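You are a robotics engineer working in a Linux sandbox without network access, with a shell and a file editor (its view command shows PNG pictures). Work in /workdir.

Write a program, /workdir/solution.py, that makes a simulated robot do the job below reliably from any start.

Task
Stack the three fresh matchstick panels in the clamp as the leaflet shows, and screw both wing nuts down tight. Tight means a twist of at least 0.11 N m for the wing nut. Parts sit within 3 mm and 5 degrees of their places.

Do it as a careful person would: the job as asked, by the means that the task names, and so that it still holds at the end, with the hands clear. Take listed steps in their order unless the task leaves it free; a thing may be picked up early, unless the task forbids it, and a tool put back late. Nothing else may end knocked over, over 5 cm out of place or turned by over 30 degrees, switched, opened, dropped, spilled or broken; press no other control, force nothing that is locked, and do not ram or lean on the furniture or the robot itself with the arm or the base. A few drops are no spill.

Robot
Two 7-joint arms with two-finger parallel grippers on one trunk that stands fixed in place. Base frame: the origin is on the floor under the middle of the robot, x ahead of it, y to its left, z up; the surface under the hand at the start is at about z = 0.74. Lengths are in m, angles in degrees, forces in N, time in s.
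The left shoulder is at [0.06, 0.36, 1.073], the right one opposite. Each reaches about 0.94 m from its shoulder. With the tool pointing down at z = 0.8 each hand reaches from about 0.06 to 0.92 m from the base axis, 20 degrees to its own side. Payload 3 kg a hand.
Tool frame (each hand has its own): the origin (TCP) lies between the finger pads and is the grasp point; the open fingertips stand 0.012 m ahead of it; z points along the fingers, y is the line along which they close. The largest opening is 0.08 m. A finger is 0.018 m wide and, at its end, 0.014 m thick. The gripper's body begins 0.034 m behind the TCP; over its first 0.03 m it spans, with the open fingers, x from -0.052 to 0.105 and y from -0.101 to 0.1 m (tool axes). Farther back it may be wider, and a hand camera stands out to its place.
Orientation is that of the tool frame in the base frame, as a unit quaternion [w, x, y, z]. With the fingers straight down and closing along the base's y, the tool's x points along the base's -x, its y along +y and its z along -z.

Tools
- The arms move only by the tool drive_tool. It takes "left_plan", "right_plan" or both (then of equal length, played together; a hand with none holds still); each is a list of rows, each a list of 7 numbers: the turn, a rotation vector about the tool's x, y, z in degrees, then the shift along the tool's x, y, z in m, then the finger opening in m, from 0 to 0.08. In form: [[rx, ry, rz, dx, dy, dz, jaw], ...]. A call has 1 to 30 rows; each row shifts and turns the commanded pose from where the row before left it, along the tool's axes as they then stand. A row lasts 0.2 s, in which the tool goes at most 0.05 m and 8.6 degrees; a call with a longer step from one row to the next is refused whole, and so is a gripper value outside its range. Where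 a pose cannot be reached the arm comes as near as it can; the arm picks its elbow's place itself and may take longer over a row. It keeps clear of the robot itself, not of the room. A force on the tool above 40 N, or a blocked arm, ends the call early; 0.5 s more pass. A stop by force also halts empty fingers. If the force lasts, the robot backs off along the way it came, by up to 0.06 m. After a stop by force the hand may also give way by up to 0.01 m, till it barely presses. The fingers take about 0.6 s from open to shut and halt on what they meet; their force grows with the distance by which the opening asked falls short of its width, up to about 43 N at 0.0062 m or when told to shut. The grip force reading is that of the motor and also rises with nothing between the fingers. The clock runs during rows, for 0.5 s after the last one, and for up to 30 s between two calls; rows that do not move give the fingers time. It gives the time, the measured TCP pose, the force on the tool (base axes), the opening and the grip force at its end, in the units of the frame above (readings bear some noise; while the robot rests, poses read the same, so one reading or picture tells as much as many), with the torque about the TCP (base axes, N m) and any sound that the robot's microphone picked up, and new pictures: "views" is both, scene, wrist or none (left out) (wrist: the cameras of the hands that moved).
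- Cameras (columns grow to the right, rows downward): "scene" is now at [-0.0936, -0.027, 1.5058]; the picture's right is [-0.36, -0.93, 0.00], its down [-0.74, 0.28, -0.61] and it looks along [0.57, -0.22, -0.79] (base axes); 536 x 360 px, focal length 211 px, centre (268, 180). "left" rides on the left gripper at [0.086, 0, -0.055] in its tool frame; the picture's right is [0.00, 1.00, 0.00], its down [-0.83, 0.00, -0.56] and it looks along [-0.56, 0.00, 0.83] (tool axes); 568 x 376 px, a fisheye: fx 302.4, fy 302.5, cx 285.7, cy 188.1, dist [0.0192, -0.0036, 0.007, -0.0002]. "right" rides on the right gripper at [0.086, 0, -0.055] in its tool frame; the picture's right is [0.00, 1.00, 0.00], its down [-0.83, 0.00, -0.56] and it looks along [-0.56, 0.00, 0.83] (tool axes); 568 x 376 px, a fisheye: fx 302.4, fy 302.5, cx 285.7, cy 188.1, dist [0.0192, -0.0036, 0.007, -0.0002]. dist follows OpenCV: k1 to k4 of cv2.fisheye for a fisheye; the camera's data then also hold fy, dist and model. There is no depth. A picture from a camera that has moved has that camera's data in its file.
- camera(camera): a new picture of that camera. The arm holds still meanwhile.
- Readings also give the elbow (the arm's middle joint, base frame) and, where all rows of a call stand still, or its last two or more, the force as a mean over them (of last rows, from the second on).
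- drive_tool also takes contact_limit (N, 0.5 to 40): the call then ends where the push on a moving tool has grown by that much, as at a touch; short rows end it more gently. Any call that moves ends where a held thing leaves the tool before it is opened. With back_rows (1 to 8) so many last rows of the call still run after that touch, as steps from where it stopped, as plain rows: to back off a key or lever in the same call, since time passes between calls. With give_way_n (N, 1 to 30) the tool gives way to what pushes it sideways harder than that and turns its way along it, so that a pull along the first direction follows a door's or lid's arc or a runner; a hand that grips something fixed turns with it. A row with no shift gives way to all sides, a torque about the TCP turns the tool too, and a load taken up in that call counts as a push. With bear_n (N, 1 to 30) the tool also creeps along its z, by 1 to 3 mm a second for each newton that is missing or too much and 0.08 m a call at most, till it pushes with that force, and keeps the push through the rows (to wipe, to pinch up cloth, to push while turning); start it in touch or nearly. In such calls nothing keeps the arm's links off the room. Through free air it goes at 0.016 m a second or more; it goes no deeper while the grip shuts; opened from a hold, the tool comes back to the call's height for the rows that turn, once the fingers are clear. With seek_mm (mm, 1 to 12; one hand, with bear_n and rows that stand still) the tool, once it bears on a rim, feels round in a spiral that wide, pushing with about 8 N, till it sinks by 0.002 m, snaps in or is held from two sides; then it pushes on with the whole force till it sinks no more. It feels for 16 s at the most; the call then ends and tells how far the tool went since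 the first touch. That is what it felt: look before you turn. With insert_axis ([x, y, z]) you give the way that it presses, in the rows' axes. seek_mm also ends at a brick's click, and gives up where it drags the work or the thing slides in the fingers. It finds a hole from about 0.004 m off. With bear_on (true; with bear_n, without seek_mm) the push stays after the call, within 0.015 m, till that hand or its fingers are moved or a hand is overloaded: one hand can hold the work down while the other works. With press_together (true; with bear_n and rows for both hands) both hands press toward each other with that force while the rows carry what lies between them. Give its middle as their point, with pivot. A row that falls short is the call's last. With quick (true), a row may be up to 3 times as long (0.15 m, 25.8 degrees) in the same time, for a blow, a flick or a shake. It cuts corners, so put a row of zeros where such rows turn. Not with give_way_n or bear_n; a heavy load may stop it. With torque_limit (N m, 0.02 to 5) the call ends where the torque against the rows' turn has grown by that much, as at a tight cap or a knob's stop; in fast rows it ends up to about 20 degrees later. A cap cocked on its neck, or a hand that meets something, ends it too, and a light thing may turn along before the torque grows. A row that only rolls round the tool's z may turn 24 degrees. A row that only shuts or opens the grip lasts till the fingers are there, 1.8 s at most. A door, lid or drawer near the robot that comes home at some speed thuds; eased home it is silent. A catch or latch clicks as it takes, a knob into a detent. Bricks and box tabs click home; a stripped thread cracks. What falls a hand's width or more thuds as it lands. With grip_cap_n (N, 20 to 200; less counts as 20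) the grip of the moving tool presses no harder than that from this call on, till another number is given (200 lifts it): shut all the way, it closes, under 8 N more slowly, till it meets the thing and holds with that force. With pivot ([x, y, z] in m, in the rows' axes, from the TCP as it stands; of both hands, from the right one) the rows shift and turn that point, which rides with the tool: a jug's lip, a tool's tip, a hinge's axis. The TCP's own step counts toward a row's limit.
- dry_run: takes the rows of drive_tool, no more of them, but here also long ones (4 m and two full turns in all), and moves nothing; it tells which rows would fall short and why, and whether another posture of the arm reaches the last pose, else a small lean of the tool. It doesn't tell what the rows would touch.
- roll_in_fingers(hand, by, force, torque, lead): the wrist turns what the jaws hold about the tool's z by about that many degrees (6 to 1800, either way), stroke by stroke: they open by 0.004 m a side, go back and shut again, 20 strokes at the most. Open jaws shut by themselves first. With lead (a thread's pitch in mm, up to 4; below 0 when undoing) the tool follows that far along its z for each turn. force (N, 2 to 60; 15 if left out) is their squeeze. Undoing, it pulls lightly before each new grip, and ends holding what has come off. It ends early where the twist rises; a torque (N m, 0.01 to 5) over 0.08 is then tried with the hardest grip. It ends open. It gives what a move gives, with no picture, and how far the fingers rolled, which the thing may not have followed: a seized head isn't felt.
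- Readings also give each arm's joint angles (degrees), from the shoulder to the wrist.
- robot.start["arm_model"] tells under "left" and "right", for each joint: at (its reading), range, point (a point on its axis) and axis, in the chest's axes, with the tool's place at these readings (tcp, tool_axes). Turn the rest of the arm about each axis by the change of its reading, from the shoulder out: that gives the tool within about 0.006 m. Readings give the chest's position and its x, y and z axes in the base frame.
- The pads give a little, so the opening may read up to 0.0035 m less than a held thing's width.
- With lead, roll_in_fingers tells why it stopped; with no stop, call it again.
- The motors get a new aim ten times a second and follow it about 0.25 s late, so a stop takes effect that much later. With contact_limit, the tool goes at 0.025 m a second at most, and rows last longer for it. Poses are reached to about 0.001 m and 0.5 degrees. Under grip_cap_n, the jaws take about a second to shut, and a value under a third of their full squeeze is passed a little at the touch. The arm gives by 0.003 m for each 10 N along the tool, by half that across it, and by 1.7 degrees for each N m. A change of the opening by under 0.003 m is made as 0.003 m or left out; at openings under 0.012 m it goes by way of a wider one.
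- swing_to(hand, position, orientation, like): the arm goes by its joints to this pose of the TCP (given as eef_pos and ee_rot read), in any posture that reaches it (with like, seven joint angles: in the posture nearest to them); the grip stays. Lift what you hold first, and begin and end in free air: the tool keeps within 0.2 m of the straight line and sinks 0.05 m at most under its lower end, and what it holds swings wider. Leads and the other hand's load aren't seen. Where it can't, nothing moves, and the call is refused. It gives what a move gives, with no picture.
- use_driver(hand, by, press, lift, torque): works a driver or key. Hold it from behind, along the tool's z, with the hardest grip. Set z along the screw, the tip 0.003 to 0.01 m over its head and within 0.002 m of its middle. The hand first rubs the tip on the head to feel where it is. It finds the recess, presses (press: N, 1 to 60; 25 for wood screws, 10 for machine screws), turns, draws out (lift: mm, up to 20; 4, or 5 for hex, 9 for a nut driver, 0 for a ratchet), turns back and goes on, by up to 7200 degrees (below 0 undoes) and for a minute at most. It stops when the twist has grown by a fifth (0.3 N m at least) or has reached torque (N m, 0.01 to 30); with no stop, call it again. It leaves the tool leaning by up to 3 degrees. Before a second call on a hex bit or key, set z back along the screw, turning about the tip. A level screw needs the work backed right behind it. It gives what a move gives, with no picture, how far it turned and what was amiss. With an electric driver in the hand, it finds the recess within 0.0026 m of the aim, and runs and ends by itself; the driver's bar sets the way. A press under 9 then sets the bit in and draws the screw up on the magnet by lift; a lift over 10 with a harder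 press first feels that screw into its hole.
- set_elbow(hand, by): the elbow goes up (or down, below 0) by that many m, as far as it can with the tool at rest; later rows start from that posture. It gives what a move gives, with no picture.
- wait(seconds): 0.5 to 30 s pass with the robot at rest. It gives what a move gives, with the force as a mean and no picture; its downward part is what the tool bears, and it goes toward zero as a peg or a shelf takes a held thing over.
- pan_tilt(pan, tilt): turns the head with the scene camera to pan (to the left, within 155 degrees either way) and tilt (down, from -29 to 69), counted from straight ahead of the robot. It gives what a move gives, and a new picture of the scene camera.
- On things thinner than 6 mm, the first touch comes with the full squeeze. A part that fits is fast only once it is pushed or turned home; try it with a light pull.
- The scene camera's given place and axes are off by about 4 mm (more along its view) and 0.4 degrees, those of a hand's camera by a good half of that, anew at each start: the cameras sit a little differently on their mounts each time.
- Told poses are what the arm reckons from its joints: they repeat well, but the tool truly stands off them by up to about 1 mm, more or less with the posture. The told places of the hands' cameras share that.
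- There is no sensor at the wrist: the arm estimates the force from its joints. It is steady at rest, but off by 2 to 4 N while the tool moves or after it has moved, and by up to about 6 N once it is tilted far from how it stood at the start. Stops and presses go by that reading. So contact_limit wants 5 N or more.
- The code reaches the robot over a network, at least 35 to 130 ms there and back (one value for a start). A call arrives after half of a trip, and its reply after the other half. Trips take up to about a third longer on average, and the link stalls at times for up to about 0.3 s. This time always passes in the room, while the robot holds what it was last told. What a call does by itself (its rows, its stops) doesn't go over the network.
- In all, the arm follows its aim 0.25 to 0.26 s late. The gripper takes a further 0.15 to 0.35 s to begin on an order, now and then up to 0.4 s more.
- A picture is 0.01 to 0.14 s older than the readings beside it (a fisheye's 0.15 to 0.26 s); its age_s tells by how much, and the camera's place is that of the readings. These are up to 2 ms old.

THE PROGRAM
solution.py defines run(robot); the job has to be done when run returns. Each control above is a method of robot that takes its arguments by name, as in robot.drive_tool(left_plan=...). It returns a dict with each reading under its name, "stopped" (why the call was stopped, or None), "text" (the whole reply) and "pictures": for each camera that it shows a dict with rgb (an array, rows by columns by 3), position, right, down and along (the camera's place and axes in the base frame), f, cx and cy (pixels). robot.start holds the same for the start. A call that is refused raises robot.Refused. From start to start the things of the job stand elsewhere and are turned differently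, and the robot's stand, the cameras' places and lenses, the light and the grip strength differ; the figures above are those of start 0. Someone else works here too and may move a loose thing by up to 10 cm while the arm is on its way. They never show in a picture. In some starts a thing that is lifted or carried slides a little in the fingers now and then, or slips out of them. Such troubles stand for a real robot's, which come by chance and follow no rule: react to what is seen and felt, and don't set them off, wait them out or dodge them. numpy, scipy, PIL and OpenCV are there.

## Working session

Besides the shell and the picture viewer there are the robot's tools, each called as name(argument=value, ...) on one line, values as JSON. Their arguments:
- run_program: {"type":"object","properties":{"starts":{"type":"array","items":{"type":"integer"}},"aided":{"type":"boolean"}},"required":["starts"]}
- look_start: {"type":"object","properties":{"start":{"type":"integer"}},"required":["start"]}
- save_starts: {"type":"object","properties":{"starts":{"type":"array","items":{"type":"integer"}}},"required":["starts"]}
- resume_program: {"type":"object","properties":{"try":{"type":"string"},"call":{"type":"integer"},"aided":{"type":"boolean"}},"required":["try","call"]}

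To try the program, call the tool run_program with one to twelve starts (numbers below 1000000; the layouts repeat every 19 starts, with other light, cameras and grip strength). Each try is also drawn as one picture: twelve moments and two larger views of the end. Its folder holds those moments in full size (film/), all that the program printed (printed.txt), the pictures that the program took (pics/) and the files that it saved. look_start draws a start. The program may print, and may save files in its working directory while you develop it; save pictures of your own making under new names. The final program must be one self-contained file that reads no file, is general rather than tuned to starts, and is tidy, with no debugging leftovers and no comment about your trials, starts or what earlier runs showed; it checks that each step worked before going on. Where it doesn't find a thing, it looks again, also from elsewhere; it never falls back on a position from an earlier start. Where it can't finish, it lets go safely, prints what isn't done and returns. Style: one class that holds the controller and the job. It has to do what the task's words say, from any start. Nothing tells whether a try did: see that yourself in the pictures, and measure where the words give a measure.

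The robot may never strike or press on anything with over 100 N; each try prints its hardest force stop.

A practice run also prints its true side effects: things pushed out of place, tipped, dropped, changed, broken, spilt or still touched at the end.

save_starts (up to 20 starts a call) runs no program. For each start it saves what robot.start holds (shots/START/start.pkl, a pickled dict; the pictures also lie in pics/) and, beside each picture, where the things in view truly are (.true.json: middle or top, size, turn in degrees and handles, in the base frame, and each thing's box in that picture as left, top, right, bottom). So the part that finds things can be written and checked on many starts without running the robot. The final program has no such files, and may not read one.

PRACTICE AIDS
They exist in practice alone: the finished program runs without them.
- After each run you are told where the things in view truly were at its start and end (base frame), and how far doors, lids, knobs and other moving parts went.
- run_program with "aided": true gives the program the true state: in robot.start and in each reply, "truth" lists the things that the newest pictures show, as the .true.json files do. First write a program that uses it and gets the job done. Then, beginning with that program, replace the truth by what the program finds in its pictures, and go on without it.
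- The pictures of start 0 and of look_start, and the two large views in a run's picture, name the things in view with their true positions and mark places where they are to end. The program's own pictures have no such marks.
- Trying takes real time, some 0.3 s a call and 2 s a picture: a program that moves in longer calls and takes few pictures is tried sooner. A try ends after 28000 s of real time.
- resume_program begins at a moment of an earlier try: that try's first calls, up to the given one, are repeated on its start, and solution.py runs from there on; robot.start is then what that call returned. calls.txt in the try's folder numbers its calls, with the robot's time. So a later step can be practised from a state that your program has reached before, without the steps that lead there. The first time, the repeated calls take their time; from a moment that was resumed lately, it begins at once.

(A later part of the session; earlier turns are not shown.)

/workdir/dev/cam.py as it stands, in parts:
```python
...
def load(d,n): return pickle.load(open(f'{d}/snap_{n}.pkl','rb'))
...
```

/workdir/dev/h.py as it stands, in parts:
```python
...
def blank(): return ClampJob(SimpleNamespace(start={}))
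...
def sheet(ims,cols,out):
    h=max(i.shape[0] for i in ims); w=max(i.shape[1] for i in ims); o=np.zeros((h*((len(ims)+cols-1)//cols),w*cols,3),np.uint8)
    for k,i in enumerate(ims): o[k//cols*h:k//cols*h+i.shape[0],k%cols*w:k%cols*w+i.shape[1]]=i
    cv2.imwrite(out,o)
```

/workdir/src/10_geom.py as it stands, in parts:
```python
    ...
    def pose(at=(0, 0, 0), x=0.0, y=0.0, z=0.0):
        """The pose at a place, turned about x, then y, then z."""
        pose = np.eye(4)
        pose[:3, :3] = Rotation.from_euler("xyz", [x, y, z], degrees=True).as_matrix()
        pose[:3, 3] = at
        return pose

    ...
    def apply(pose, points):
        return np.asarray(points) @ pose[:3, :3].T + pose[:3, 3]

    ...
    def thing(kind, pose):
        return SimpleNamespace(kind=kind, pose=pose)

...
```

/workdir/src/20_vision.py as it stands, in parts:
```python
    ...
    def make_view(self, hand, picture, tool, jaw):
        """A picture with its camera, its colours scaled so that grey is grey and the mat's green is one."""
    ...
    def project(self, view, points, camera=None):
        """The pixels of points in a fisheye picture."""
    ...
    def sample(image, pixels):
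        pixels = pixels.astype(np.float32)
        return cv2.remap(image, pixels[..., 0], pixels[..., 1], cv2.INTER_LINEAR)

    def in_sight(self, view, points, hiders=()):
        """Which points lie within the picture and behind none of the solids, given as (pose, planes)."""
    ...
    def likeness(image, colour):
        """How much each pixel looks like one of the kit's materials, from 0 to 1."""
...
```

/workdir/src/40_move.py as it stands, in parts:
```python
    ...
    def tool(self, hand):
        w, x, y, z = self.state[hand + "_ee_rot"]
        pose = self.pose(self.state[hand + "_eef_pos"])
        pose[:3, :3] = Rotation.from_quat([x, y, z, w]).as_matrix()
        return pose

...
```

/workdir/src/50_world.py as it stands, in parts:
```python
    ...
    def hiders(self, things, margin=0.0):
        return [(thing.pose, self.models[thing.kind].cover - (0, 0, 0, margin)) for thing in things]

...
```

run_program(starts=[0,1,2,3,4,6,7,8,9,10,11,14], aided=true)

```text
start 0: the program ran to its end; ended at 385 s after 204 calls; force stops 0; side effects: none; picture: runs/033_start0/film.png
truly, at the start (base frame, m): fresh panel middle [0.614, 0.065, 0.766], turned -90.0 degrees; caul middle [0.534, -0.41, 0.767], turned -90.0 degrees; fresh panel middle [0.524, 0.065, 0.766], turned -90.0 degrees; caul middle [0.444, -0.41, 0.767], turned -90.0 degrees; fresh panel middle [0.434, 0.065, 0.766], turned -90.0 degrees; clamp beam middle [0.609, -0.5, 0.761], turned -89.0 degrees; collar middle [0.636, -0.229, 0.757], turned 120.0 degrees; collar middle [0.706, -0.312, 0.745], turned 169.0 degrees; wing nut middle [0.345, -0.172, 0.748], turned 90.0 degrees; wing nut middle [0.378, -0.234, 0.762], turned 47.0 degrees; clamp bed middle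 [0.539, -0.17, 0.803], turned -90.0 degrees; clamp kit board middle [0.524, -0.17, 0.751], turned -90.0 degrees; clamp kit leaflet middle [0.834, -0.187, 0.873], turned -84.0 degrees
truly, at the end (base frame, m): fresh panel middle [0.539, -0.171, 0.791], turned -90.0 degrees; caul middle [0.614, -0.188, 0.761], turned 90.0 degrees; fresh panel middle [0.524, 0.065, 0.766], turned -90.0 degrees; caul middle [0.539, -0.17, 0.782], turned -90.0 degrees; fresh panel middle [0.539, -0.169, 0.774], turned -90.0 degrees; clamp beam middle [0.609, -0.5, 0.761], turned -89.0 degrees; collar middle [0.645, -0.229, 0.757], turned 112.0 degrees; collar middle [0.706, -0.312, 0.745], turned 169.0 degrees; wing nut middle [0.418, -0.169, 0.76], turned -87.0 degrees; wing nut middle [0.378, -0.234, 0.762], turned 47.0 degrees; rubbing cork middle [0.369, -0.732, 0.771], turned -90.0 degrees; burnisher middle [0.439, -0.732, 0.779], turned -90.0 degrees; stain bottle middle [0.514, -0.732, 0.778], turned -90.0 degrees; oil bottle middle [0.447, -0.812, 0.775], turned -90.0 degrees; wax tin middle [0.369, -0.812, 0.76], turned -90.0 degrees; wax brush middle [0.519, -0.812, 0.785], turned -90.0 degrees
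Setback: dropped on purpose.
Stopped: enough. Not done: putting on a caul, putting on a panel, putting on a beam, putting on a collar, putting on a collar, putting on a nut, putting on a nut.
calls 204 pics 53 real 371

start 1: the program ran to its end; ended at 183 s after 85 calls; force stops 0; side effects: none; picture: runs/033_start1/film.png
truly, at the start (base frame, m): fresh panel middle [0.664, 0.115, 0.766], turned -90.0 degrees; caul middle [0.584, -0.36, 0.767], turned -90.0 degrees; fresh panel middle [0.574, 0.115, 0.766], turned -90.0 degrees; caul middle [0.494, -0.36, 0.767], turned -90.0 degrees; fresh panel middle [0.484, 0.115, 0.766], turned -90.0 degrees; clamp beam middle [0.726, -0.446, 0.761], turned -135.0 degrees; collar middle [0.509, -0.114, 0.757], turned 174.0 degrees; collar middle [0.717, -0.086, 0.757], turned -157.0 degrees; wing nut middle [0.394, -0.142, 0.748], turned -71.0 degrees; wing nut middle [0.675, -0.189, 0.762], turned 127.0 degrees; clamp bed middle [0.589, -0.12, 0.803], turned -90.0 degrees; clamp kit board middle [0.574, -0.12, 0.751], turned -90.0 degrees; clamp kit leaflet middle [0.88, -0.108, 0.873], turned -86.0 degrees
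truly, at the end (base frame, m): fresh panel middle [0.664, 0.115, 0.766], turned -90.0 degrees; caul middle [0.584, -0.36, 0.767], turned -90.0 degrees; fresh panel middle [0.574, 0.115, 0.766], turned -90.0 degrees; caul middle [0.494, -0.36, 0.767], turned -90.0 degrees; fresh panel middle [0.484, 0.115, 0.766], turned -90.0 degrees; clamp beam middle [0.726, -0.446, 0.761], turned -135.0 degrees; collar middle [0.509, -0.114, 0.757], turned 174.0 degrees; collar middle [0.717, -0.086, 0.757], turned -157.0 degrees; wing nut middle [0.447, -0.14, 0.762], turned 6.0 degrees; wing nut middle [0.675, -0.189, 0.762], turned 127.0 degrees; clamp bed middle [0.589, -0.12, 0.803], turned -90.0 degrees; clamp kit board middle [0.574, -0.12, 0.751], turned -90.0 degrees; clamp kit leaflet middle [0.88, -0.108, 0.873], turned -86.0 degrees
Setback: the nut slipped out of the fingers.
Traceback (most recent call last):
  File "solution.py", line 1404, in run
    try: j.run()
         ~~~~~^^
  File "solution.py", line 1262, in run
    self.insist(self.make_room)
    ~~~~~~~~~~~^^^^^^^^^^^^^^^^
  File "solution.py", line 1351, in insist
    return super().insist(step,*a)
           ~~~~~~~~~~~~~~^^^^^^^^^
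  File "solution.py", line 1254, in insist
    self.survey()
    ~~~~~~~~~~~^^
  File "solution.py", line 1398, in survey
    if s.dropped in SLABS: raise RuntimeError('enough')
       ^^^^^^^^^
AttributeError: 'Dev' object has no attribute 'dropped'

calls 85 pics 28 real 231

start 2: the program ran to its end; ended at 269 s after 137 calls; force stops 0; side effects: none; picture: runs/033_start2/film.png
truly, at the start (base frame, m): fresh panel middle [0.664, 0.165, 0.766], turned -90.0 degrees; caul middle [0.584, -0.31, 0.767], turned -90.0 degrees; fresh panel middle [0.574, 0.165, 0.766], turned -90.0 degrees; caul middle [0.494, -0.31, 0.767], turned -90.0 degrees; fresh panel middle [0.484, 0.165, 0.766], turned -90.0 degrees; clamp beam middle [0.66, -0.303, 0.761], turned -80.0 degrees; collar middle [0.645, 0.263, 0.757], turned -14.0 degrees; collar middle [0.687, 0.053, 0.757], turned -180.0 degrees; wing nut middle [0.439, 0.131, 0.762], turned -94.0 degrees; wing nut middle [0.675, -0.098, 0.762], turned -151.0 degrees; clamp bed middle [0.589, -0.07, 0.803], turned -90.0 degrees; clamp kit board middle [0.574, -0.07, 0.751], turned -90.0 degrees; clamp kit leaflet middle [0.874, -0.053, 0.873], turned -98.0 degrees
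truly, at the end (base frame, m): fresh panel middle [0.589, -0.071, 0.791], turned -90.0 degrees; caul middle [0.59, -0.071, 0.782], turned -91.0 degrees; fresh panel middle [0.574, 0.165, 0.766], turned -90.0 degrees; caul middle [0.494, -0.31, 0.767], turned -90.0 degrees; fresh panel middle [0.589, -0.07, 0.774], turned -90.0 degrees; clamp beam middle [0.66, -0.303, 0.761], turned -80.0 degrees; collar middle [0.645, 0.263, 0.757], turned -14.0 degrees; collar middle [0.687, 0.053, 0.757], turned -180.0 degrees; wing nut middle [0.439, 0.131, 0.762], turned -94.0 degrees; wing nut middle [0.675, -0.098, 0.762], turned -151.0 degrees; rubbing cork middle [0.419, -0.632, 0.771], turned -90.0 degrees; burnisher middle [0.489, -0.632, 0.779], turned -90.0 degrees; wax tin middle [0.419, -0.712, 0.76], turned -90.0 degrees; oil bottle middle [0.497, -0.712, 0.775], turned -90.0 degrees; stain bottle middle [0.564, -0.632, 0.778], turned -90.0 degrees; wax brush middle [0.569, -0.712, 0.785], turned -90.0 degrees
Setback: dropped on purpose.
Stopped: enough. Not done: putting on a panel, putting on a caul, putting on a panel, putting on a beam, putting on a collar, putting on a collar, putting on a nut, putting on a nut.
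calls 137 pics 42 real 292

start 3: the program ran to its end; ended at 214 s after 107 calls; force stops 0; side effects: none; picture: runs/033_start3/film.png
truly, at the start (base frame, m): fresh panel middle [0.564, 0.065, 0.766], turned -90.0 degrees; caul middle [0.484, -0.41, 0.767], turned -90.0 degrees; fresh panel middle [0.474, 0.065, 0.766], turned -90.0 degrees; caul middle [0.394, -0.41, 0.767], turned -90.0 degrees; fresh panel middle [0.384, 0.065, 0.766], turned -90.0 degrees; clamp beam middle [0.609, -0.502, 0.761], turned -173.0 degrees; collar middle [0.399, -0.218, 0.757], turned -88.0 degrees; collar middle [0.586, -0.119, 0.757], turned -67.0 degrees; wing nut middle [0.438, -0.035, 0.762], turned 130.0 degrees; wing nut middle [0.595, -0.04, 0.762], turned -31.0 degrees; clamp kit leaflet middle [0.759, -0.101, 0.873], turned -92.0 degrees; clamp bed middle [0.489, -0.17, 0.803], turned -90.0 degrees; clamp kit board middle [0.474, -0.17, 0.751], turned -90.0 degrees
truly, at the end (base frame, m): fresh panel middle [0.564, 0.065, 0.766], turned -91.0 degrees; caul middle [0.484, -0.41, 0.767], turned -90.0 degrees; fresh panel middle [0.474, 0.065, 0.766], turned -90.0 degrees; caul middle [0.394, -0.41, 0.767], turned -90.0 degrees; fresh panel middle [0.384, 0.065, 0.766], turned -90.0 degrees; clamp beam middle [0.609, -0.502, 0.761], turned -173.0 degrees; collar middle [0.399, -0.218, 0.757], turned -89.0 degrees; collar middle [0.596, -0.329, 0.757], turned -33.0 degrees; wing nut middle [0.438, -0.035, 0.762], turned 130.0 degrees; wing nut middle [0.595, -0.04, 0.762], turned -32.0 degrees; clamp bed middle [0.489, -0.17, 0.803], turned -90.0 degrees; clamp kit board middle [0.474, -0.17, 0.751], turned -90.0 degrees; clamp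 kit leaflet middle [0.759, -0.101, 0.873], turned -92.0 degrees
Setback: the panel sits badly in the fingers.
Traceback (most recent call last):
  File "solution.py", line 1404, in run
    try: j.run()
         ~~~~~^^
  File "solution.py", line 1264, in run
    self.insist(self.advance)
    ~~~~~~~~~~~^^^^^^^^^^^^^^
  File "solution.py", line 1351, in insist
    return super().insist(step,*a)
           ~~~~~~~~~~~~~~^^^^^^^^^
  File "solution.py", line 1254, in insist
    self.survey()
    ~~~~~~~~~~~^^
  File "solution.py", line 1398, in survey
    if s.dropped in SLABS: raise RuntimeError('enough')
       ^^^^^^^^^
AttributeError: 'Dev' object has no attribute 'dropped'

calls 107 pics 33 real 256

start 4: the program ran to its end; ended at 227 s after 108 calls; force stops 0; side effects: none; picture: runs/033_start4/film.png
truly, at the start (base frame, m): fresh panel middle [0.664, 0.015, 0.766], turned -90.0 degrees; caul middle [0.584, -0.46, 0.767], turned -90.0 degrees; fresh panel middle [0.574, 0.015, 0.766], turned -90.0 degrees; caul middle [0.494, -0.46, 0.767], turned -90.0 degrees; fresh panel middle [0.484, 0.015, 0.766], turned -90.0 degrees; clamp beam middle [0.685, -0.354, 0.761], turned -82.0 degrees; collar middle [0.428, -0.248, 0.757], turned -84.0 degrees; collar middle [0.484, -0.096, 0.757], turned -171.0 degrees; wing nut middle [0.692, -0.154, 0.762], turned -24.0 degrees; wing nut middle [0.439, -0.346, 0.762], turned -61.0 degrees; clamp bed middle [0.589, -0.22, 0.803], turned -90.0 degrees; clamp kit board middle [0.574, -0.22, 0.751], turned -90.0 degrees
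truly, at the end (base frame, m): fresh panel middle [0.664, 0.015, 0.766], turned -90.0 degrees; caul middle [0.663, -0.246, 0.774], turned -96.0 degrees; fresh panel middle [0.588, -0.22, 0.774], turned -90.0 degrees; caul middle [0.494, -0.46, 0.767], turned -90.0 degrees; fresh panel middle [0.484, 0.015, 0.766], turned -90.0 degrees; clamp beam middle [0.686, -0.354, 0.761], turned -84.0 degrees; collar middle [0.428, -0.248, 0.757], turned -84.0 degrees; collar middle [0.484, -0.096, 0.757], turned -171.0 degrees; wing nut middle [0.692, -0.154, 0.762], turned -24.0 degrees; wing nut middle [0.439, -0.346, 0.762], turned -61.0 degrees; rubbing cork middle [0.419, -0.782, 0.771], turned -90.0 degrees; burnisher middle [0.489, -0.782, 0.779], turned -90.0 degrees; stain bottle middle [0.564, -0.782, 0.778], turned -90.0 degrees; wax tin middle [0.419, -0.862, 0.76], turned -90.0 degrees; oil bottle middle [0.497, -0.862, 0.775], turned -90.0 degrees; wax brush middle [0.569, -0.862, 0.785], turned -90.0 degrees
Setback: dropped on purpose.
Stopped: enough. Not done: putting on a caul, putting on a panel, putting on a caul, putting on a panel, putting on a beam, putting on a collar, putting on a collar, putting on a nut, putting on a nut.
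calls 108 pics 35 real 271

start 6: the program ran to its end; ended at 174 s after 86 calls; force stops 0; side effects: none; picture: runs/033_start6/film.png
truly, at the start (base frame, m): fresh panel middle [0.664, 0.165, 0.766], turned -90.0 degrees; caul middle [0.584, -0.31, 0.767], turned -90.0 degrees; fresh panel middle [0.574, 0.165, 0.766], turned -90.0 degrees; caul middle [0.494, -0.31, 0.767], turned -90.0 degrees; fresh panel middle [0.484, 0.165, 0.766], turned -90.0 degrees; clamp beam middle [0.739, -0.323, 0.759], turned 179.0 degrees; collar middle [0.512, -0.136, 0.757], turned 102.0 degrees; collar middle [0.75, -0.187, 0.745], turned 34.0 degrees; wing nut middle [0.398, -0.028, 0.748], turned -84.0 degrees; wing nut middle [0.68, -0.072, 0.762], turned -116.0 degrees; clamp bed middle [0.589, -0.07, 0.803], turned -90.0 degrees; clamp kit board middle [0.574, -0.07, 0.751], turned -90.0 degrees; clamp kit leaflet middle [0.886, -0.055, 0.873], turned -97.0 degrees
truly, at the end (base frame, m): fresh panel middle [0.664, 0.165, 0.766], turned -90.0 degrees; caul middle [0.584, -0.31, 0.767], turned -90.0 degrees; fresh panel middle [0.574, 0.165, 0.766], turned -90.0 degrees; caul middle [0.494, -0.31, 0.767], turned -90.0 degrees; fresh panel middle [0.484, 0.165, 0.766], turned -90.0 degrees; clamp beam middle [0.739, -0.323, 0.759], turned 179.0 degrees; collar middle [0.512, -0.136, 0.757], turned 102.0 degrees; collar middle [0.75, -0.187, 0.745], turned 34.0 degrees; wing nut middle [0.375, -0.061, 0.748], turned -7.0 degrees; wing nut middle [0.68, -0.072, 0.762], turned -116.0 degrees; clamp bed middle [0.589, -0.07, 0.803], turned -90.0 degrees; clamp kit board middle [0.574, -0.07, 0.751], turned -90.0 degrees; clamp kit leaflet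 middle [0.886, -0.055, 0.873], turned -97.0 degrees
Setback: the nut slipped out of the fingers.
Traceback (most recent call last):
  File "solution.py", line 1404, in run
    try: j.run()
         ~~~~~^^
  File "solution.py", line 1262, in run
    self.insist(self.make_room)
    ~~~~~~~~~~~^^^^^^^^^^^^^^^^
  File "solution.py", line 1351, in insist
    return super().insist(step,*a)
           ~~~~~~~~~~~~~~^^^^^^^^^
  File "solution.py", line 1254, in insist
    self.survey()
    ~~~~~~~~~~~^^
  File "solution.py", line 1398, in survey
    if s.dropped in SLABS: raise RuntimeError('enough')
       ^^^^^^^^^
AttributeError: 'Dev' object has no attribute 'dropped'

calls 86 pics 28 real 220

start 7: the program ran to its end; ended at 333 s after 183 calls; force stops 0; side effects: none; picture: runs/033_start7/film.png
truly, at the start (base frame, m): fresh panel middle [0.664, 0.165, 0.766], turned -90.0 degrees; caul middle [0.584, -0.31, 0.767], turned -90.0 degrees; fresh panel middle [0.574, 0.165, 0.766], turned -90.0 degrees; caul middle [0.494, -0.31, 0.767], turned -90.0 degrees; fresh panel middle [0.484, 0.165, 0.766], turned -90.0 degrees; clamp beam middle [0.674, -0.31, 0.761], turned -90.0 degrees; collar middle [0.404, 0.206, 0.745], turned -158.0 degrees; collar middle [0.678, 0.016, 0.757], turned 33.0 degrees; wing nut middle [0.683, -0.039, 0.762], turned -155.0 degrees; wing nut middle [0.499, -0.028, 0.762], turned 161.0 degrees; clamp bed middle [0.589, -0.07, 0.803], turned -90.0 degrees; clamp kit board middle [0.574, -0.07, 0.751], turned -90.0 degrees; clamp kit leaflet middle [0.867, -0.008, 0.873], turned -85.0 degrees
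truly, at the end (base frame, m): fresh panel middle [0.589, -0.069, 0.791], turned -90.0 degrees; caul middle [0.588, -0.071, 0.782], turned -90.0 degrees; fresh panel middle [0.589, -0.069, 0.774], turned -89.0 degrees; caul middle [0.493, -0.304, 0.767], turned -93.0 degrees; fresh panel middle [0.484, 0.165, 0.766], turned -90.0 degrees; clamp beam middle [0.674, -0.31, 0.761], turned -90.0 degrees; collar middle [0.404, 0.206, 0.745], turned -158.0 degrees; collar middle [0.678, 0.016, 0.757], turned 33.0 degrees; wing nut middle [0.683, -0.039, 0.762], turned -155.0 degrees; wing nut middle [0.499, -0.028, 0.762], turned 161.0 degrees; clamp bed middle [0.589, -0.07, 0.803], turned -90.0 degrees; clamp kit board middle [0.574, -0.07, 0.751], turned -90.0 degrees; clamp kit leaflet middle [0.867, -0.008, 0.873], turned -85.0 degrees
Setback: the arm met something on its way.
Setback: the caul slipped out of the fingers.
Traceback (most recent call last):
  File "solution.py", line 1404, in run
    try: j.run()
         ~~~~~^^
  File "solution.py", line 1264, in run
    self.insist(self.advance)
    ~~~~~~~~~~~^^^^^^^^^^^^^^
  File "solution.py", line 1351, in insist
    return super().insist(step,*a)
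           ~~~~~~~~~~~~~~^^^^^^^^^
  File "solution.py", line 1254, in insist
    self.survey()
    ~~~~~~~~~~~^^
  File "solution.py", line 1398, in survey
    if s.dropped in SLABS: raise RuntimeError('enough')
       ^^^^^^^^^
AttributeError: 'Dev' object has no attribute 'dropped'

calls 183 pics 48 real 336

start 8: the program ran to its end; ended at 173 s after 81 calls; force stops 0; side effects: none; picture: runs/033_start8/film.png
truly, at the start (base frame, m): fresh panel middle [0.564, 0.165, 0.766], turned -90.0 degrees; caul middle [0.484, -0.31, 0.767], turned -90.0 degrees; fresh panel middle [0.474, 0.165, 0.766], turned -90.0 degrees; caul middle [0.394, -0.31, 0.767], turned -90.0 degrees; fresh panel middle [0.384, 0.165, 0.766], turned -90.0 degrees; clamp beam middle [0.574, -0.31, 0.761], turned -90.0 degrees; collar middle [0.328, -0.12, 0.757], turned 154.0 degrees; collar middle [0.613, 0.015, 0.757], turned -95.0 degrees; wing nut middle [0.387, -0.035, 0.762], turned 132.0 degrees; wing nut middle [0.435, 0.059, 0.762], turned 121.0 degrees; clamp kit leaflet middle [0.779, -0.101, 0.873], turned -84.0 degrees; clamp bed middle [0.489, -0.07, 0.803], turned -90.0 degrees; clamp kit board middle [0.474, -0.07, 0.751], turned -90.0 degrees
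truly, at the end (base frame, m): fresh panel middle [0.564, 0.165, 0.766], turned -90.0 degrees; caul middle [0.484, -0.31, 0.767], turned -90.0 degrees; fresh panel middle [0.474, 0.165, 0.766], turned -90.0 degrees; caul middle [0.394, -0.31, 0.767], turned -90.0 degrees; fresh panel middle [0.49, -0.055, 0.805], turned -62.0 degrees; clamp beam middle [0.574, -0.31, 0.761], turned -90.0 degrees; collar middle [0.328, -0.12, 0.757], turned 154.0 degrees; collar middle [0.613, 0.015, 0.757], turned -95.0 degrees; wing nut middle [0.387, -0.035, 0.762], turned 132.0 degrees; wing nut middle [0.435, 0.059, 0.762], turned 121.0 degrees; burnisher middle [0.389, -0.632, 0.779], turned -90.0 degrees; rubbing cork middle [0.319, -0.632, 0.771], turned -90.0 degrees; stain bottle middle [0.464, -0.632, 0.778], turned -90.0 degrees; wax brush middle [0.469, -0.712, 0.785], turned -90.0 degrees; oil bottle middle [0.397, -0.712, 0.775], turned -90.0 degrees; wax tin middle [0.319, -0.712, 0.76], turned -90.0 degrees
Setback: dropped on purpose.
Stopped: enough. Not done: putting on a panel, putting on a caul, putting on a panel, putting on a caul, putting on a panel, putting on a beam, putting on a collar, putting on a collar, putting on a nut, putting on a nut.
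calls 81 pics 29 real 227

start 9: the program ran to its end; ended at 467 s after 255 calls; force stops 0; side effects: none; picture: runs/033_start9/film.png
truly, at the start (base frame, m): fresh panel middle [0.564, 0.065, 0.766], turned -90.0 degrees; caul middle [0.484, -0.41, 0.767], turned -90.0 degrees; fresh panel middle [0.474, 0.065, 0.766], turned -90.0 degrees; caul middle [0.394, -0.41, 0.767], turned -90.0 degrees; fresh panel middle [0.384, 0.065, 0.766], turned -90.0 degrees; clamp beam middle [0.582, -0.11, 0.761], turned 93.0 degrees; collar middle [0.341, -0.283, 0.757], turned 25.0 degrees; collar middle [0.428, -0.026, 0.757], turned -84.0 degrees; wing nut middle [0.305, -0.169, 0.748], turned 70.0 degrees; wing nut middle [0.554, -0.315, 0.762], turned -85.0 degrees; clamp bed middle [0.489, -0.17, 0.803], turned -90.0 degrees; clamp kit board middle [0.474, -0.17, 0.751], turned -90.0 degrees; clamp kit leaflet middle [0.776, -0.095, 0.873], turned -101.0 degrees
truly, at the end (base frame, m): fresh panel middle [0.489, -0.17, 0.774], turned -90.0 degrees; caul middle [0.49, -0.171, 0.782], turned -90.0 degrees; fresh panel middle [0.489, -0.17, 0.791], turned -90.0 degrees; caul middle [0.488, -0.171, 0.8], turned -90.0 degrees; fresh panel middle [0.489, -0.17, 0.809], turned -90.0 degrees; clamp beam middle [0.591, -0.205, 0.764], turned 106.0 degrees; collar middle [0.341, -0.283, 0.757], turned 25.0 degrees; collar middle [0.428, -0.026, 0.757], turned -84.0 degrees; wing nut middle [0.351, -0.165, 0.762], turned -129.0 degrees; wing nut middle [0.554, -0.315, 0.762], turned -85.0 degrees; burnisher middle [0.389, -0.732, 0.779], turned -90.0 degrees; rubbing cork middle [0.319, -0.732, 0.771], turned -90.0 degrees; stain bottle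 middle [0.464, -0.732, 0.778], turned -90.0 degrees; wax brush middle [0.469, -0.812, 0.785], turned -90.0 degrees; oil bottle middle [0.397, -0.812, 0.775], turned -90.0 degrees; wax tin middle [0.319, -0.812, 0.76], turned -90.0 degrees
Setback: dropped on purpose.
Stopped: enough. Not done: putting on a beam, putting on a collar, putting on a collar, putting on a nut, putting on a nut.
calls 255 pics 62 real 418

start 10: the program ran to its end; ended at 718 s after 413 calls; force stops 0; side effects: none; picture: runs/033_start10/film.png
truly, at the start (base frame, m): fresh panel middle [0.564, 0.115, 0.766], turned -90.0 degrees; caul middle [0.484, -0.36, 0.767], turned -90.0 degrees; fresh panel middle [0.474, 0.115, 0.766], turned -90.0 degrees; caul middle [0.394, -0.36, 0.767], turned -90.0 degrees; fresh panel middle [0.384, 0.115, 0.766], turned -90.0 degrees; clamp beam middle [0.574, -0.36, 0.761], turned -90.0 degrees; collar middle [0.584, -0.053, 0.757], turned 64.0 degrees; collar middle [0.328, -0.053, 0.757], turned 142.0 degrees; wing nut middle [0.594, -0.239, 0.762], turned 41.0 degrees; wing nut middle [0.294, -0.209, 0.748], turned 84.0 degrees; clamp bed middle [0.489, -0.12, 0.803], turned -90.0 degrees; clamp kit leaflet middle [0.788, -0.1, 0.873], turned -96.0 degrees; clamp kit board middle [0.474, -0.12, 0.751], turned -90.0 degrees
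truly, at the end (base frame, m): fresh panel middle [0.489, -0.12, 0.791], turned -90.0 degrees; caul middle [0.489, -0.121, 0.8], turned -90.0 degrees; fresh panel middle [0.489, -0.12, 0.774], turned -90.0 degrees; caul middle [0.489, -0.12, 0.782], turned -90.0 degrees; fresh panel middle [0.488, -0.12, 0.809], turned -90.0 degrees; clamp beam middle [0.488, -0.12, 0.821], turned -90.0 degrees; collar middle [0.448, -0.115, 0.775], turned -12.0 degrees; collar middle [0.443, -0.158, 0.775], turned 176.0 degrees; wing nut middle [0.594, -0.239, 0.762], turned 41.0 degrees; wing nut middle [0.386, -0.257, 0.762], turned -111.0 degrees; burnisher middle [0.389, -0.682, 0.779], turned -90.0 degrees; rubbing cork middle [0.319, -0.682, 0.771], turned -90.0 degrees; stain bottle middle [0.464, -0.682, 0.778], turned -90.0 degrees; wax brush middle [0.469, -0.762, 0.785], turned -90.0 degrees; oil bottle middle [0.397, -0.762, 0.775], turned -90.0 degrees; wax tin middle [0.319, -0.762, 0.76], turned -90.0 degrees
Setback: dropped on purpose.
Setback: dropped on purpose.
Setback: the fingers missed the nut.
Setback: the nut isn't where it was.
Stopped: enough. Not done: .
calls 413 pics 117 real 562

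start 11: the program ran to its end; ended at 408 s after 226 calls; force stops 0; side effects: none; picture: runs/033_start11/film.png
truly, at the start (base frame, m): fresh panel middle [0.564, 0.015, 0.766], turned -90.0 degrees; caul middle [0.484, -0.46, 0.767], turned -90.0 degrees; fresh panel middle [0.474, 0.015, 0.766], turned -90.0 degrees; caul middle [0.394, -0.46, 0.767], turned -90.0 degrees; fresh panel middle [0.384, 0.015, 0.766], turned -90.0 degrees; clamp beam middle [0.572, -0.439, 0.761], turned -105.0 degrees; collar middle [0.405, -0.295, 0.757], turned -7.0 degrees; collar middle [0.348, -0.254, 0.757], turned -40.0 degrees; wing nut middle [0.333, -0.134, 0.762], turned -36.0 degrees; wing nut middle [0.311, -0.417, 0.75], turned 67.0 degrees; clamp bed middle [0.489, -0.22, 0.803], turned -90.0 degrees; clamp kit board middle [0.474, -0.22, 0.751], turned -90.0 degrees; clamp kit leaflet middle [0.767, -0.203, 0.873], turned -96.0 degrees
truly, at the end (base frame, m): fresh panel middle [0.488, -0.22, 0.774], turned -90.0 degrees; caul middle [0.488, -0.22, 0.782], turned 90.0 degrees; fresh panel middle [0.489, -0.22, 0.791], turned -90.0 degrees; caul middle [0.488, -0.221, 0.8], turned -90.0 degrees; fresh panel middle [0.489, -0.221, 0.809], turned -90.0 degrees; clamp beam middle [0.365, -0.258, 0.773], turned -76.0 degrees; collar middle [0.421, -0.3, 0.757], turned 1.0 degrees; collar middle [0.34, -0.256, 0.757], turned -45.0 degrees; wing nut middle [0.333, -0.134, 0.762], turned -36.0 degrees; wing nut middle [0.311, -0.417, 0.75], turned 67.0 degrees; burnisher middle [0.389, -0.782, 0.779], turned -90.0 degrees; rubbing cork middle [0.319, -0.782, 0.771], turned -90.0 degrees; stain bottle middle [0.464, -0.782, 0.778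], turned -90.0 degrees; wax brush middle [0.469, -0.862, 0.785], turned -90.0 degrees; oil bottle middle [0.397, -0.862, 0.775], turned -90.0 degrees; wax tin middle [0.319, -0.862, 0.76], turned -90.0 degrees
Setback: dropped on purpose.
Stopped: enough. Not done: putting on a beam, putting on a collar, putting on a collar, putting on a nut, putting on a nut.
calls 226 pics 60 real 384

start 14: the program ran to its end; ended at 165 s after 78 calls; force stops 0; side effects: none; picture: runs/033_start14/film.png
truly, at the start (base frame, m): fresh panel middle [0.564, 0.115, 0.766], turned -90.0 degrees; caul middle [0.484, -0.36, 0.767], turned -90.0 degrees; fresh panel middle [0.474, 0.115, 0.766], turned -90.0 degrees; caul middle [0.394, -0.36, 0.767], turned -90.0 degrees; fresh panel middle [0.384, 0.115, 0.766], turned -90.0 degrees; clamp beam middle [0.629, -0.416, 0.76], turned -8.0 degrees; collar middle [0.312, 0.157, 0.745], turned -47.0 degrees; collar middle [0.609, -0.11, 0.757], turned 137.0 degrees; wing nut middle [0.588, -0.181, 0.762], turned -2.0 degrees; wing nut middle [0.61, -0.053, 0.762], turned 130.0 degrees; clamp kit leaflet middle [0.782, -0.12, 0.873], turned -100.0 degrees; clamp bed middle [0.489, -0.12, 0.803], turned -90.0 degrees; clamp kit board middle [0.474, -0.12, 0.751], turned -90.0 degrees
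truly, at the end (base frame, m): fresh panel middle [0.564, 0.115, 0.766], turned -90.0 degrees; caul middle [0.484, -0.36, 0.767], turned -90.0 degrees; fresh panel middle [0.474, 0.115, 0.766], turned -90.0 degrees; caul middle [0.394, -0.36, 0.767], turned -90.0 degrees; fresh panel middle [0.384, 0.115, 0.766], turned -90.0 degrees; clamp beam middle [0.629, -0.416, 0.76], turned -8.0 degrees; collar middle [0.312, 0.157, 0.745], turned -47.0 degrees; collar middle [0.609, -0.11, 0.757], turned 137.0 degrees; wing nut middle [0.594, -0.21, 0.762], turned -6.0 degrees; wing nut middle [0.61, -0.053, 0.762], turned 130.0 degrees; clamp bed middle [0.489, -0.12, 0.803], turned -90.0 degrees; clamp kit board middle [0.474, -0.12, 0.751], turned -90.0 degrees; clamp kit leaflet middle [0.782, -0.12, 0.873], turned -100.0 degrees
Setback: the nut isn't where it was.
Traceback (most recent call last):
  File "solution.py", line 1404, in run
    try: j.run()
         ~~~~~^^
  File "solution.py", line 1262, in run
    self.insist(self.make_room)
    ~~~~~~~~~~~^^^^^^^^^^^^^^^^
  File "solution.py", line 1351, in insist
    return super().insist(step,*a)
           ~~~~~~~~~~~~~~^^^^^^^^^
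  File "solution.py", line 1254, in insist
    self.survey()
    ~~~~~~~~~~~^^
  File "solution.py", line 1398, in survey
    if s.dropped in SLABS: raise RuntimeError('enough')
       ^^^^^^^^^
AttributeError: 'Dev' object has no attribute 'dropped'

calls 78 pics 28 real 229
```

```bash
cd /workdir/runs; for s in 0 2 4 8 9 11; do echo "## $s"; grep -E "DROP|LANDED|FAIL" 033_start$s/notes.txt | cut -c1-200; done; echo; echo "## 3"; tail -8 033_start3/notes.txt | cut -c1-250; echo "## 7"; grep -B3 -A3 "FAIL" 033_start7/notes.txt | cut -c1-250; grep -B2 -A2 stopped 033_start7/log.txt | cut -c1-330; echo "## 10";  grep -A30 "DROP" 033_start10/notes.txt | cut -c1-200
```

```text
## 0
[167] DROP caul at bed frame [ 17.7  69.9 119.4]
[201] LANDED 169 201 [([18, 75, -9], 12, 90.0), ([0, -1, 12], 0, -90.0)]
## 2
[101] DROP panel at bed frame [ -4.3 -11.8 117.3]
[134] LANDED 103 134 [([2, -1, 21], 0, -90.0), ([1, -1, 4], 0, -90.0)]
## 4
[72] DROP caul at bed frame [ 28.   42.4 127. ]
[105] LANDED 72 105 [([25, 74, 4], 19, -96.0)]
## 8
[49] DROP panel at bed frame [-34.  -27.5 125.5]
[78] LANDED 49 78 [([-15, 1, 35], 151, -62.0)]
## 9
[223] DROP beam at bed frame [ 32.   70.2 130.1]
[252] LANDED 223 252 [([35, 102, -6], 6, 106.0)]
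## 11
[190] DROP beam at bed frame [ 23.1 -55.9 122.7]
[224] LANDED 192 224 [([37, -122, 3], 90, -76.0)]

## 3
[52] put down collar (594 -330 758) y-89.9 t0 err [-1.7 -0.5  0.5] y-56.9 truetilt 0
[52] == advance putting on a panel t 125.7 real 198
[58] examined l panel (565 65 766) y-90.0 t0 err [ 1.4  0.4 -0.2] y0.0 truetilt 0 score 0.82
[59] grip l cost 0.5 w42 open64 pitch0 lean0 twist-15 z775.5
[70]  held [-0.1  1.3 -0.9] [0 0 0] 0.62 e[ 0.3  1.7 -0.5] held [-1.4 -0.8  1.4] [ 0 -3 -1] 0.56 e[-1.   1.2  0.8] bed [-0.9  0.9  0. ] -0.24 0.59
[70] FAIL the panel sits badly in the fingers share 0.59
[75] put down panel (564 65 766) y-90.2 t0 err [-0.1  0.1 -0.2] y0.8 truetilt 0
[107] LANDED 77 107 []
## 7
[131] == advance putting on a caul t 249.3 real 291
[138] examined r caul (494 -310 767) y90.1 t0 err [-0.1 -0.1  0. ] y0.1 truetilt 0 score 0.98
[139] grip r cost 0.0 w42 open64 pitch0 lean0 twist40 z775.5
[146] FAIL the arm met something on its way share 0.95
[146]  bed [0. 0. 0.] 0.00 0.95
[183] LANDED 150 183 []
111 l 1 {} [0.5888, -0.0581, 0.8707] F [0.2, 0.2, -1.5] T [0.05, 0.07, -0.1] w 0.041 j [ 23  37  18 -42] 219.0  
112 l 1 {} [0.5889, -0.0583, 0.8708] F [0.4, 0.2, -1.3] T [0.05, 0.07, -0.13] w 0.041 j [ 23  37  17 -42] 219.8  
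113 l 21 {'contact_limit': 8} [0.5883, -0.0586, 0.8048] F [0.7, -1.4, 0.1] T [0.16, 0.19, -0.17] w 0.041 j [ 24  44  16 -41] 224.1 stopped in row 19 (left hand): the force on the tool changed by as much as was asked; the commanded pose now lies on the row's line, as far along as the tool got 
   >> sink short 7.3 at 804.8
114 l 14 {'contact_limit': 8} [0.5873, -0.0588, 0.8698] F [0.6, -1.5, -1.0] T [0.19, 0.17, -0.27] w 0.041 j [ 23  37  18 -42] 227.4  
--
144 r 1 {'grip_cap_n': 35} [0.4939, -0.3215, 0.776] F [-1.2, -1.0, 2.0] T [0.11, 0.05, 0.07] w 0.0413 j [-18  22  18 -65] 274.5  
145 r 2 {} [0.4934, -0.3218, 0.7957] F [-1.4, -1.2, -3.1] T [0.11, -0.17, 0.1] w 0.0413 j [-22  18  22 -68] 275.6  
146 r 11 {} [0.5003, -0.2646, 0.82] F [-3.3, -2.4, 1.0] T [0.24, -0.25, 0.21] w 0.0275 j [-18  16  27 -64] 276.9 stopped in row 4 (right hand): the held thing left the tool; the commanded pose is now the measured one 
   >> FAIL the arm met something on its way share 0.95
   >>  bed [0. 0. 0.] 0.00 0.95
## 10
[241] DROP collar at bed frame [ 14.7 -57.3  96. ]
[275] LANDED 243 275 []
[281] examined r collar (328 -53 758) y-167.9 t0 err [-0.2 -0.1  0.5] y50.1 truetilt 0 score 0.96
[282] grip r cost 0.0 w22 open44 pitch0 lean0 twist-37 z766.5
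[292] DROP collar at bed frame [ 38.6 -70.7 125.5]
[292]  held [-1.2  0.5  0.3] [0 0 0] 0.94 e[-0.3 -0.4 -0. ] bed [0. 0. 0.] 0.00 0.83
[323] LANDED 292 323 [([-5, -41, 5], 0, -12.0), ([38, -46, 5], 0, 176.0)]
[329] examined r nut (346 -215 762) y76.1 t0 err [-0.7 -0.1  0.5] y-0.9 truetilt 0 score 0.86
[330] grip r cost 0.0 w18 open40 pitch0 lean0 twist4 z766.5
[335] FAIL the fingers missed the nut share 0.91
[368] LANDED 337 368 [([-5, -41, 5], 0, -12.0), ([38, -46, 5], 0, 176.0)]
[378] FAIL the nut isn't where it was share 0.04
[410] LANDED 380 410 [([38, -46, 5], 0, 176.0)]
```

```bash
cd /workdir/dev && cat > t30.py <<'EOF'
from h import *
# close views after a drop: t30.py RUN:N0:N1 ...
import os,re
def views(run,a,b):
    d=glob.glob(f'/workdir/runs/{run}')[0]; ns=sorted(int(f[1:5]) for f in os.listdir(d) if re.match(r'v\d+.pkl',f)); ns=[n for n in ns if a<n<=b]
    j=blank(); V=[]
    for n in ns:
        dd=pickle.load(open(d+'/v%04d.pkl'%n,'rb'))
        for k in('mount','held','bed','stack','loose','scenery'): setattr(j,k,dd[k])
        j.board=j.scenery[1].pose; j.leaflet=j.scenery[2]
        v=j.make_view(dd['hand'],dd['pic'],dd['tool'],dd['jaw']); v.truth=dd['truth']; v.n=n; V.append(v)
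    return j,V
def crop(j,v,at,r=110,sc=1.5):
    c=j.project(v,np.array(at)).astype(int); im=np.clip(v.image*110,0,255).astype(np.uint8)[:,:,::-1]
    im=cv2.copyMakeBorder(im,r*2,r*2,r*2,r*2,cv2.BORDER_CONSTANT); return cv2.resize(im[c[1]+r:c[1]+3*r,c[0]+r:c[0]+3*r],None,fx=sc,fy=sc,interpolation=cv2.INTER_CUBIC)
if __name__=='__main__':
    ims=[]
    for a in sys.argv[1:]:
        r,x,y=a.split(':'); j,V=views(r,int(x),int(y))
        ims+=[crop(j,v,j.bed.pose[:3,3]+(0,0,.02),130,1.2) for v in V[-7::2]]
    sheet(ims,4,'/workdir/dev/a.png')
EOF
python3 t30.py 033_start4:72:105 033_start8:49:78 033_start11:192:224 033_start10:292:323
```

```text
(no output)
```

View /workdir/dev/a.png

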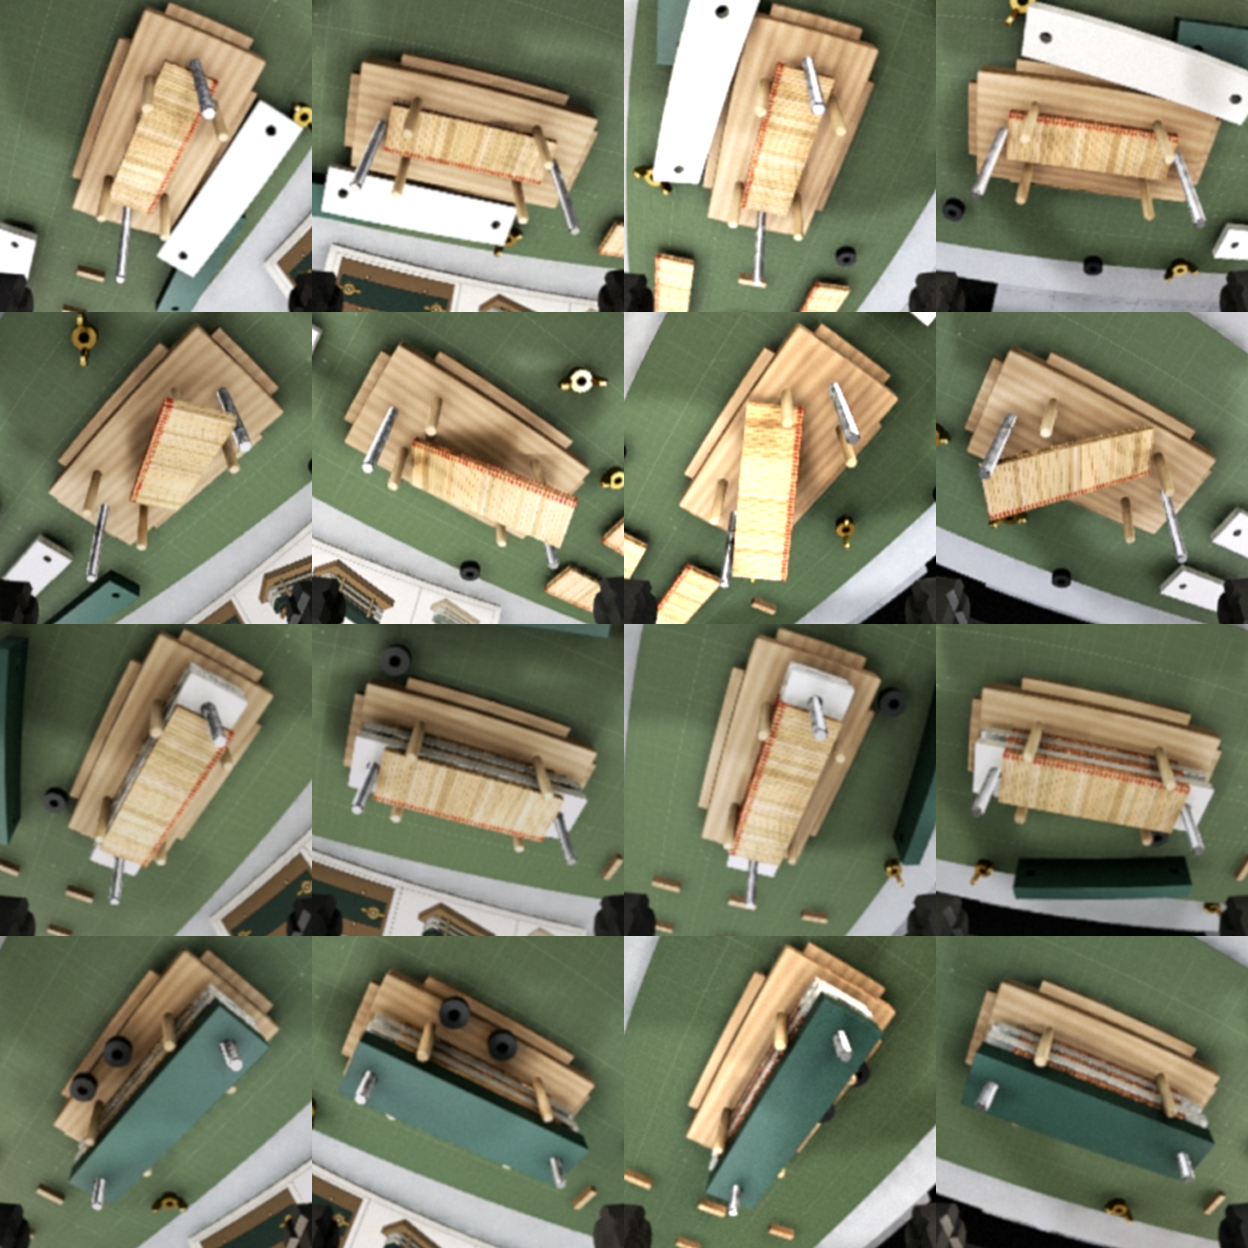

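```bash
cd /workdir/dev && cat > t31.py <<'EOF'
from t30 import *
# colour of panel top vs bed top, in many runs
rng=np.random.default_rng(0)
def wy(c):
    l=c.mean(-1); return np.stack([(c[...,0]-c[...,1])/(l+.08),(c[...,1]-c[...,2])/(l+.08),l],-1)
for d in sorted(glob.glob('/workdir/runs/03[123]_*')):
    rows=[]
    for f in sorted(glob.glob(d+'/v*.pkl')):
        dd=pickle.load(open(f,'rb'))
        if not dd['stack'] or dd['stack'][-1].kind!='panel' or dd['tool'][2,3]<0.88: continue
        n=int(f[-8:-4]); j,V=views(d.split('/')[-1],n-1,n); v=V[0]
        if j.held: v.hiders+=j.hiders([j.thing(j.held.kind,v.tool@j.held.pose)],0.003)
        P=j.apply(j.stack[-1].pose,rng.uniform(-1,1,(400,3))*(.04,.012,0)+(0,-.004,.0038)); B=j.apply(j.bed.pose,rng.uniform(-1,1,(1500,3))*(.09,.045,0)+(0,0,.0005))
        sp=j.in_sight(v,P); sb=j.in_sight(v,B,j.hiders(j.stack,0.006))
        if sp.mean()<.7 or sb.sum()<200: continue
        im=cv2.blur(v.image,(3,3))
        a=wy(j.sample(im,j.project(v,P[sp])[None])[0]); b=wy(j.sample(im,j.project(v,B[sb])[None])[0])
        ha=a[:,0]/(a[:,0]+a[:,1]+.02); hb=b[:,0]/(b[:,0]+b[:,1]+.02)
        rows.append([*np.median(a,0),*np.median(b,0),*np.percentile(ha,[50,90]),*np.percentile(hb,[10,50])])
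        if len(rows)>=3: break
    if rows: print(d[-11:],np.array(rows).mean(0),np.array(rows)[:,7]-np.array(rows)[:,8])
EOF
OMP_NUM_THREADS=1 python3 t31.py
```

```text
031_start18 [0.13 0.22 1.86 0.15 0.21 1.64 0.35 0.37 0.37 0.39] [ 0.   -0.01]
/031_start2 [0.12 0.2  1.77 0.13 0.2  1.59 0.35 0.36 0.38 0.39] [-0.01 -0.01]
/031_start5 [0.17 0.28 2.17 0.18 0.23 1.93 0.36 0.38 0.39 0.42] [-0.   -0.02  0.  ]
/031_start6 [0.1  0.2  1.77 0.12 0.2  1.61 0.31 0.34 0.33 0.36] [ 0.01 -0.  ]
/031_start7 [0.11 0.2  1.76 0.13 0.19 1.59 0.34 0.37 0.36 0.38] [0.02 0.01 0.  ]
/031_start9 [0.16 0.24 1.86 0.17 0.22 1.62 0.37 0.4  0.38 0.41] [ 0.    0.07 -0.01]
032_start10 [0.12 0.21 1.99 0.13 0.19 1.84 0.34 0.37 0.37 0.39] [ 0.04 -0.01 -0.01]
032_start11 [0.1  0.19 1.89 0.12 0.19 1.69 0.33 0.35 0.36 0.37] [-0.01 -0.02]
032_start12 [0.13 0.22 2.   0.14 0.21 1.79 0.35 0.38 0.36 0.38] [ 0.04  0.   -0.01]
032_start13 [0.11 0.21 1.81 0.12 0.19 1.64 0.32 0.34 0.35 0.37] [-0.01 -0.01 -0.01]
032_start14 [0.09 0.21 1.83 0.13 0.2  1.65 0.27 0.33 0.35 0.37] [-0.02 -0.04  0.01]
032_start15 [0.13 0.23 1.77 0.15 0.21 1.56 0.35 0.37 0.38 0.4 ] [-0.01  0.02 -0.02]
032_start16 [0.11 0.2  1.85 0.12 0.19 1.67 0.33 0.35 0.37 0.38] [-0.02 -0.02]
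032_start17 [0.12 0.21 1.93 0.14 0.2  1.71 0.35 0.37 0.37 0.39] [ 0.   -0.01]
/032_start8 [0.06 0.2  1.73 0.12 0.18 1.61 0.22 0.31 0.36 0.37] [-0.04 -0.04]
/033_start0 [0.16 0.25 2.04 0.18 0.23 1.79 0.37 0.39 0.4  0.42] [-0.01 -0.01 -0.01]
033_start10 [0.13 0.2  1.96 0.13 0.19 1.81 0.37 0.39 0.38 0.4 ] [0.01 0.01]
033_start11 [0.1  0.18 1.88 0.12 0.19 1.66 0.32 0.34 0.37 0.38] [-0.02 -0.02 -0.03]
/033_start2 [0.12 0.2  1.76 0.13 0.19 1.61 0.35 0.37 0.37 0.39] [-0.]
/033_start4 [0.12 0.22 1.95 0.13 0.2  1.74 0.33 0.35 0.35 0.37] [-0.    0.01 -0.  ]
/033_start7 [0.09 0.22 1.77 0.13 0.19 1.65 0.28 0.34 0.32 0.38] [0.01 0.   0.04]
/033_start9 [0.11 0.19 1.82 0.15 0.21 1.49 0.35 0.37 0.38 0.4 ] [-0.02  0.    0.01]
```

```bash
cd /workdir/dev && cat > t32.py <<'EOF'
from t30 import *
ims=[]
for a in ['033_start8:49:78','033_start4:72:105','033_start0:169:201']:
    r,x,y=a.split(':'); j,V=views(r,int(x),int(y))
    for v in V[-6::3]:
        at=j.bed.pose[:3,3]+(0,0,.02); im=v.image; ims.append(crop(j,v,at,130,1.2))
        s=cv2.GaussianBlur(im,(0,0),1.5); l=s.mean(2)+.08; h=(2*s[...,1]-s[...,0]-s[...,2])/l
        m=np.zeros(l.shape,np.uint8); cv2.fillConvexPoly(m,cv2.convexHull(j.project(v,j.apply(j.bed.pose,j.models['bed'].solids[0])).astype(np.int32)),1)
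        ref=np.percentile(h[(m>0)&(j.likeness(im,'wood')>.9)],30)
        A=np.clip((h-ref)/0.04,-1,2)/3+1/3
        l=im.mean(2)+.08; R=np.clip(((im[...,0]-2*im[...,1]+im[...,2])/l-0.02)/0.12,0,1)
        v.image=np.repeat(A[...,None],3,2)*2.3; v.image[...,0]+=R*2.3; ims.append(crop(j,v,at,130,1.2))
sheet(ims,4,'/workdir/dev/a.png')
EOF
OMP_NUM_THREADS=1 python3 t32.py
```

```text
(no output)
```

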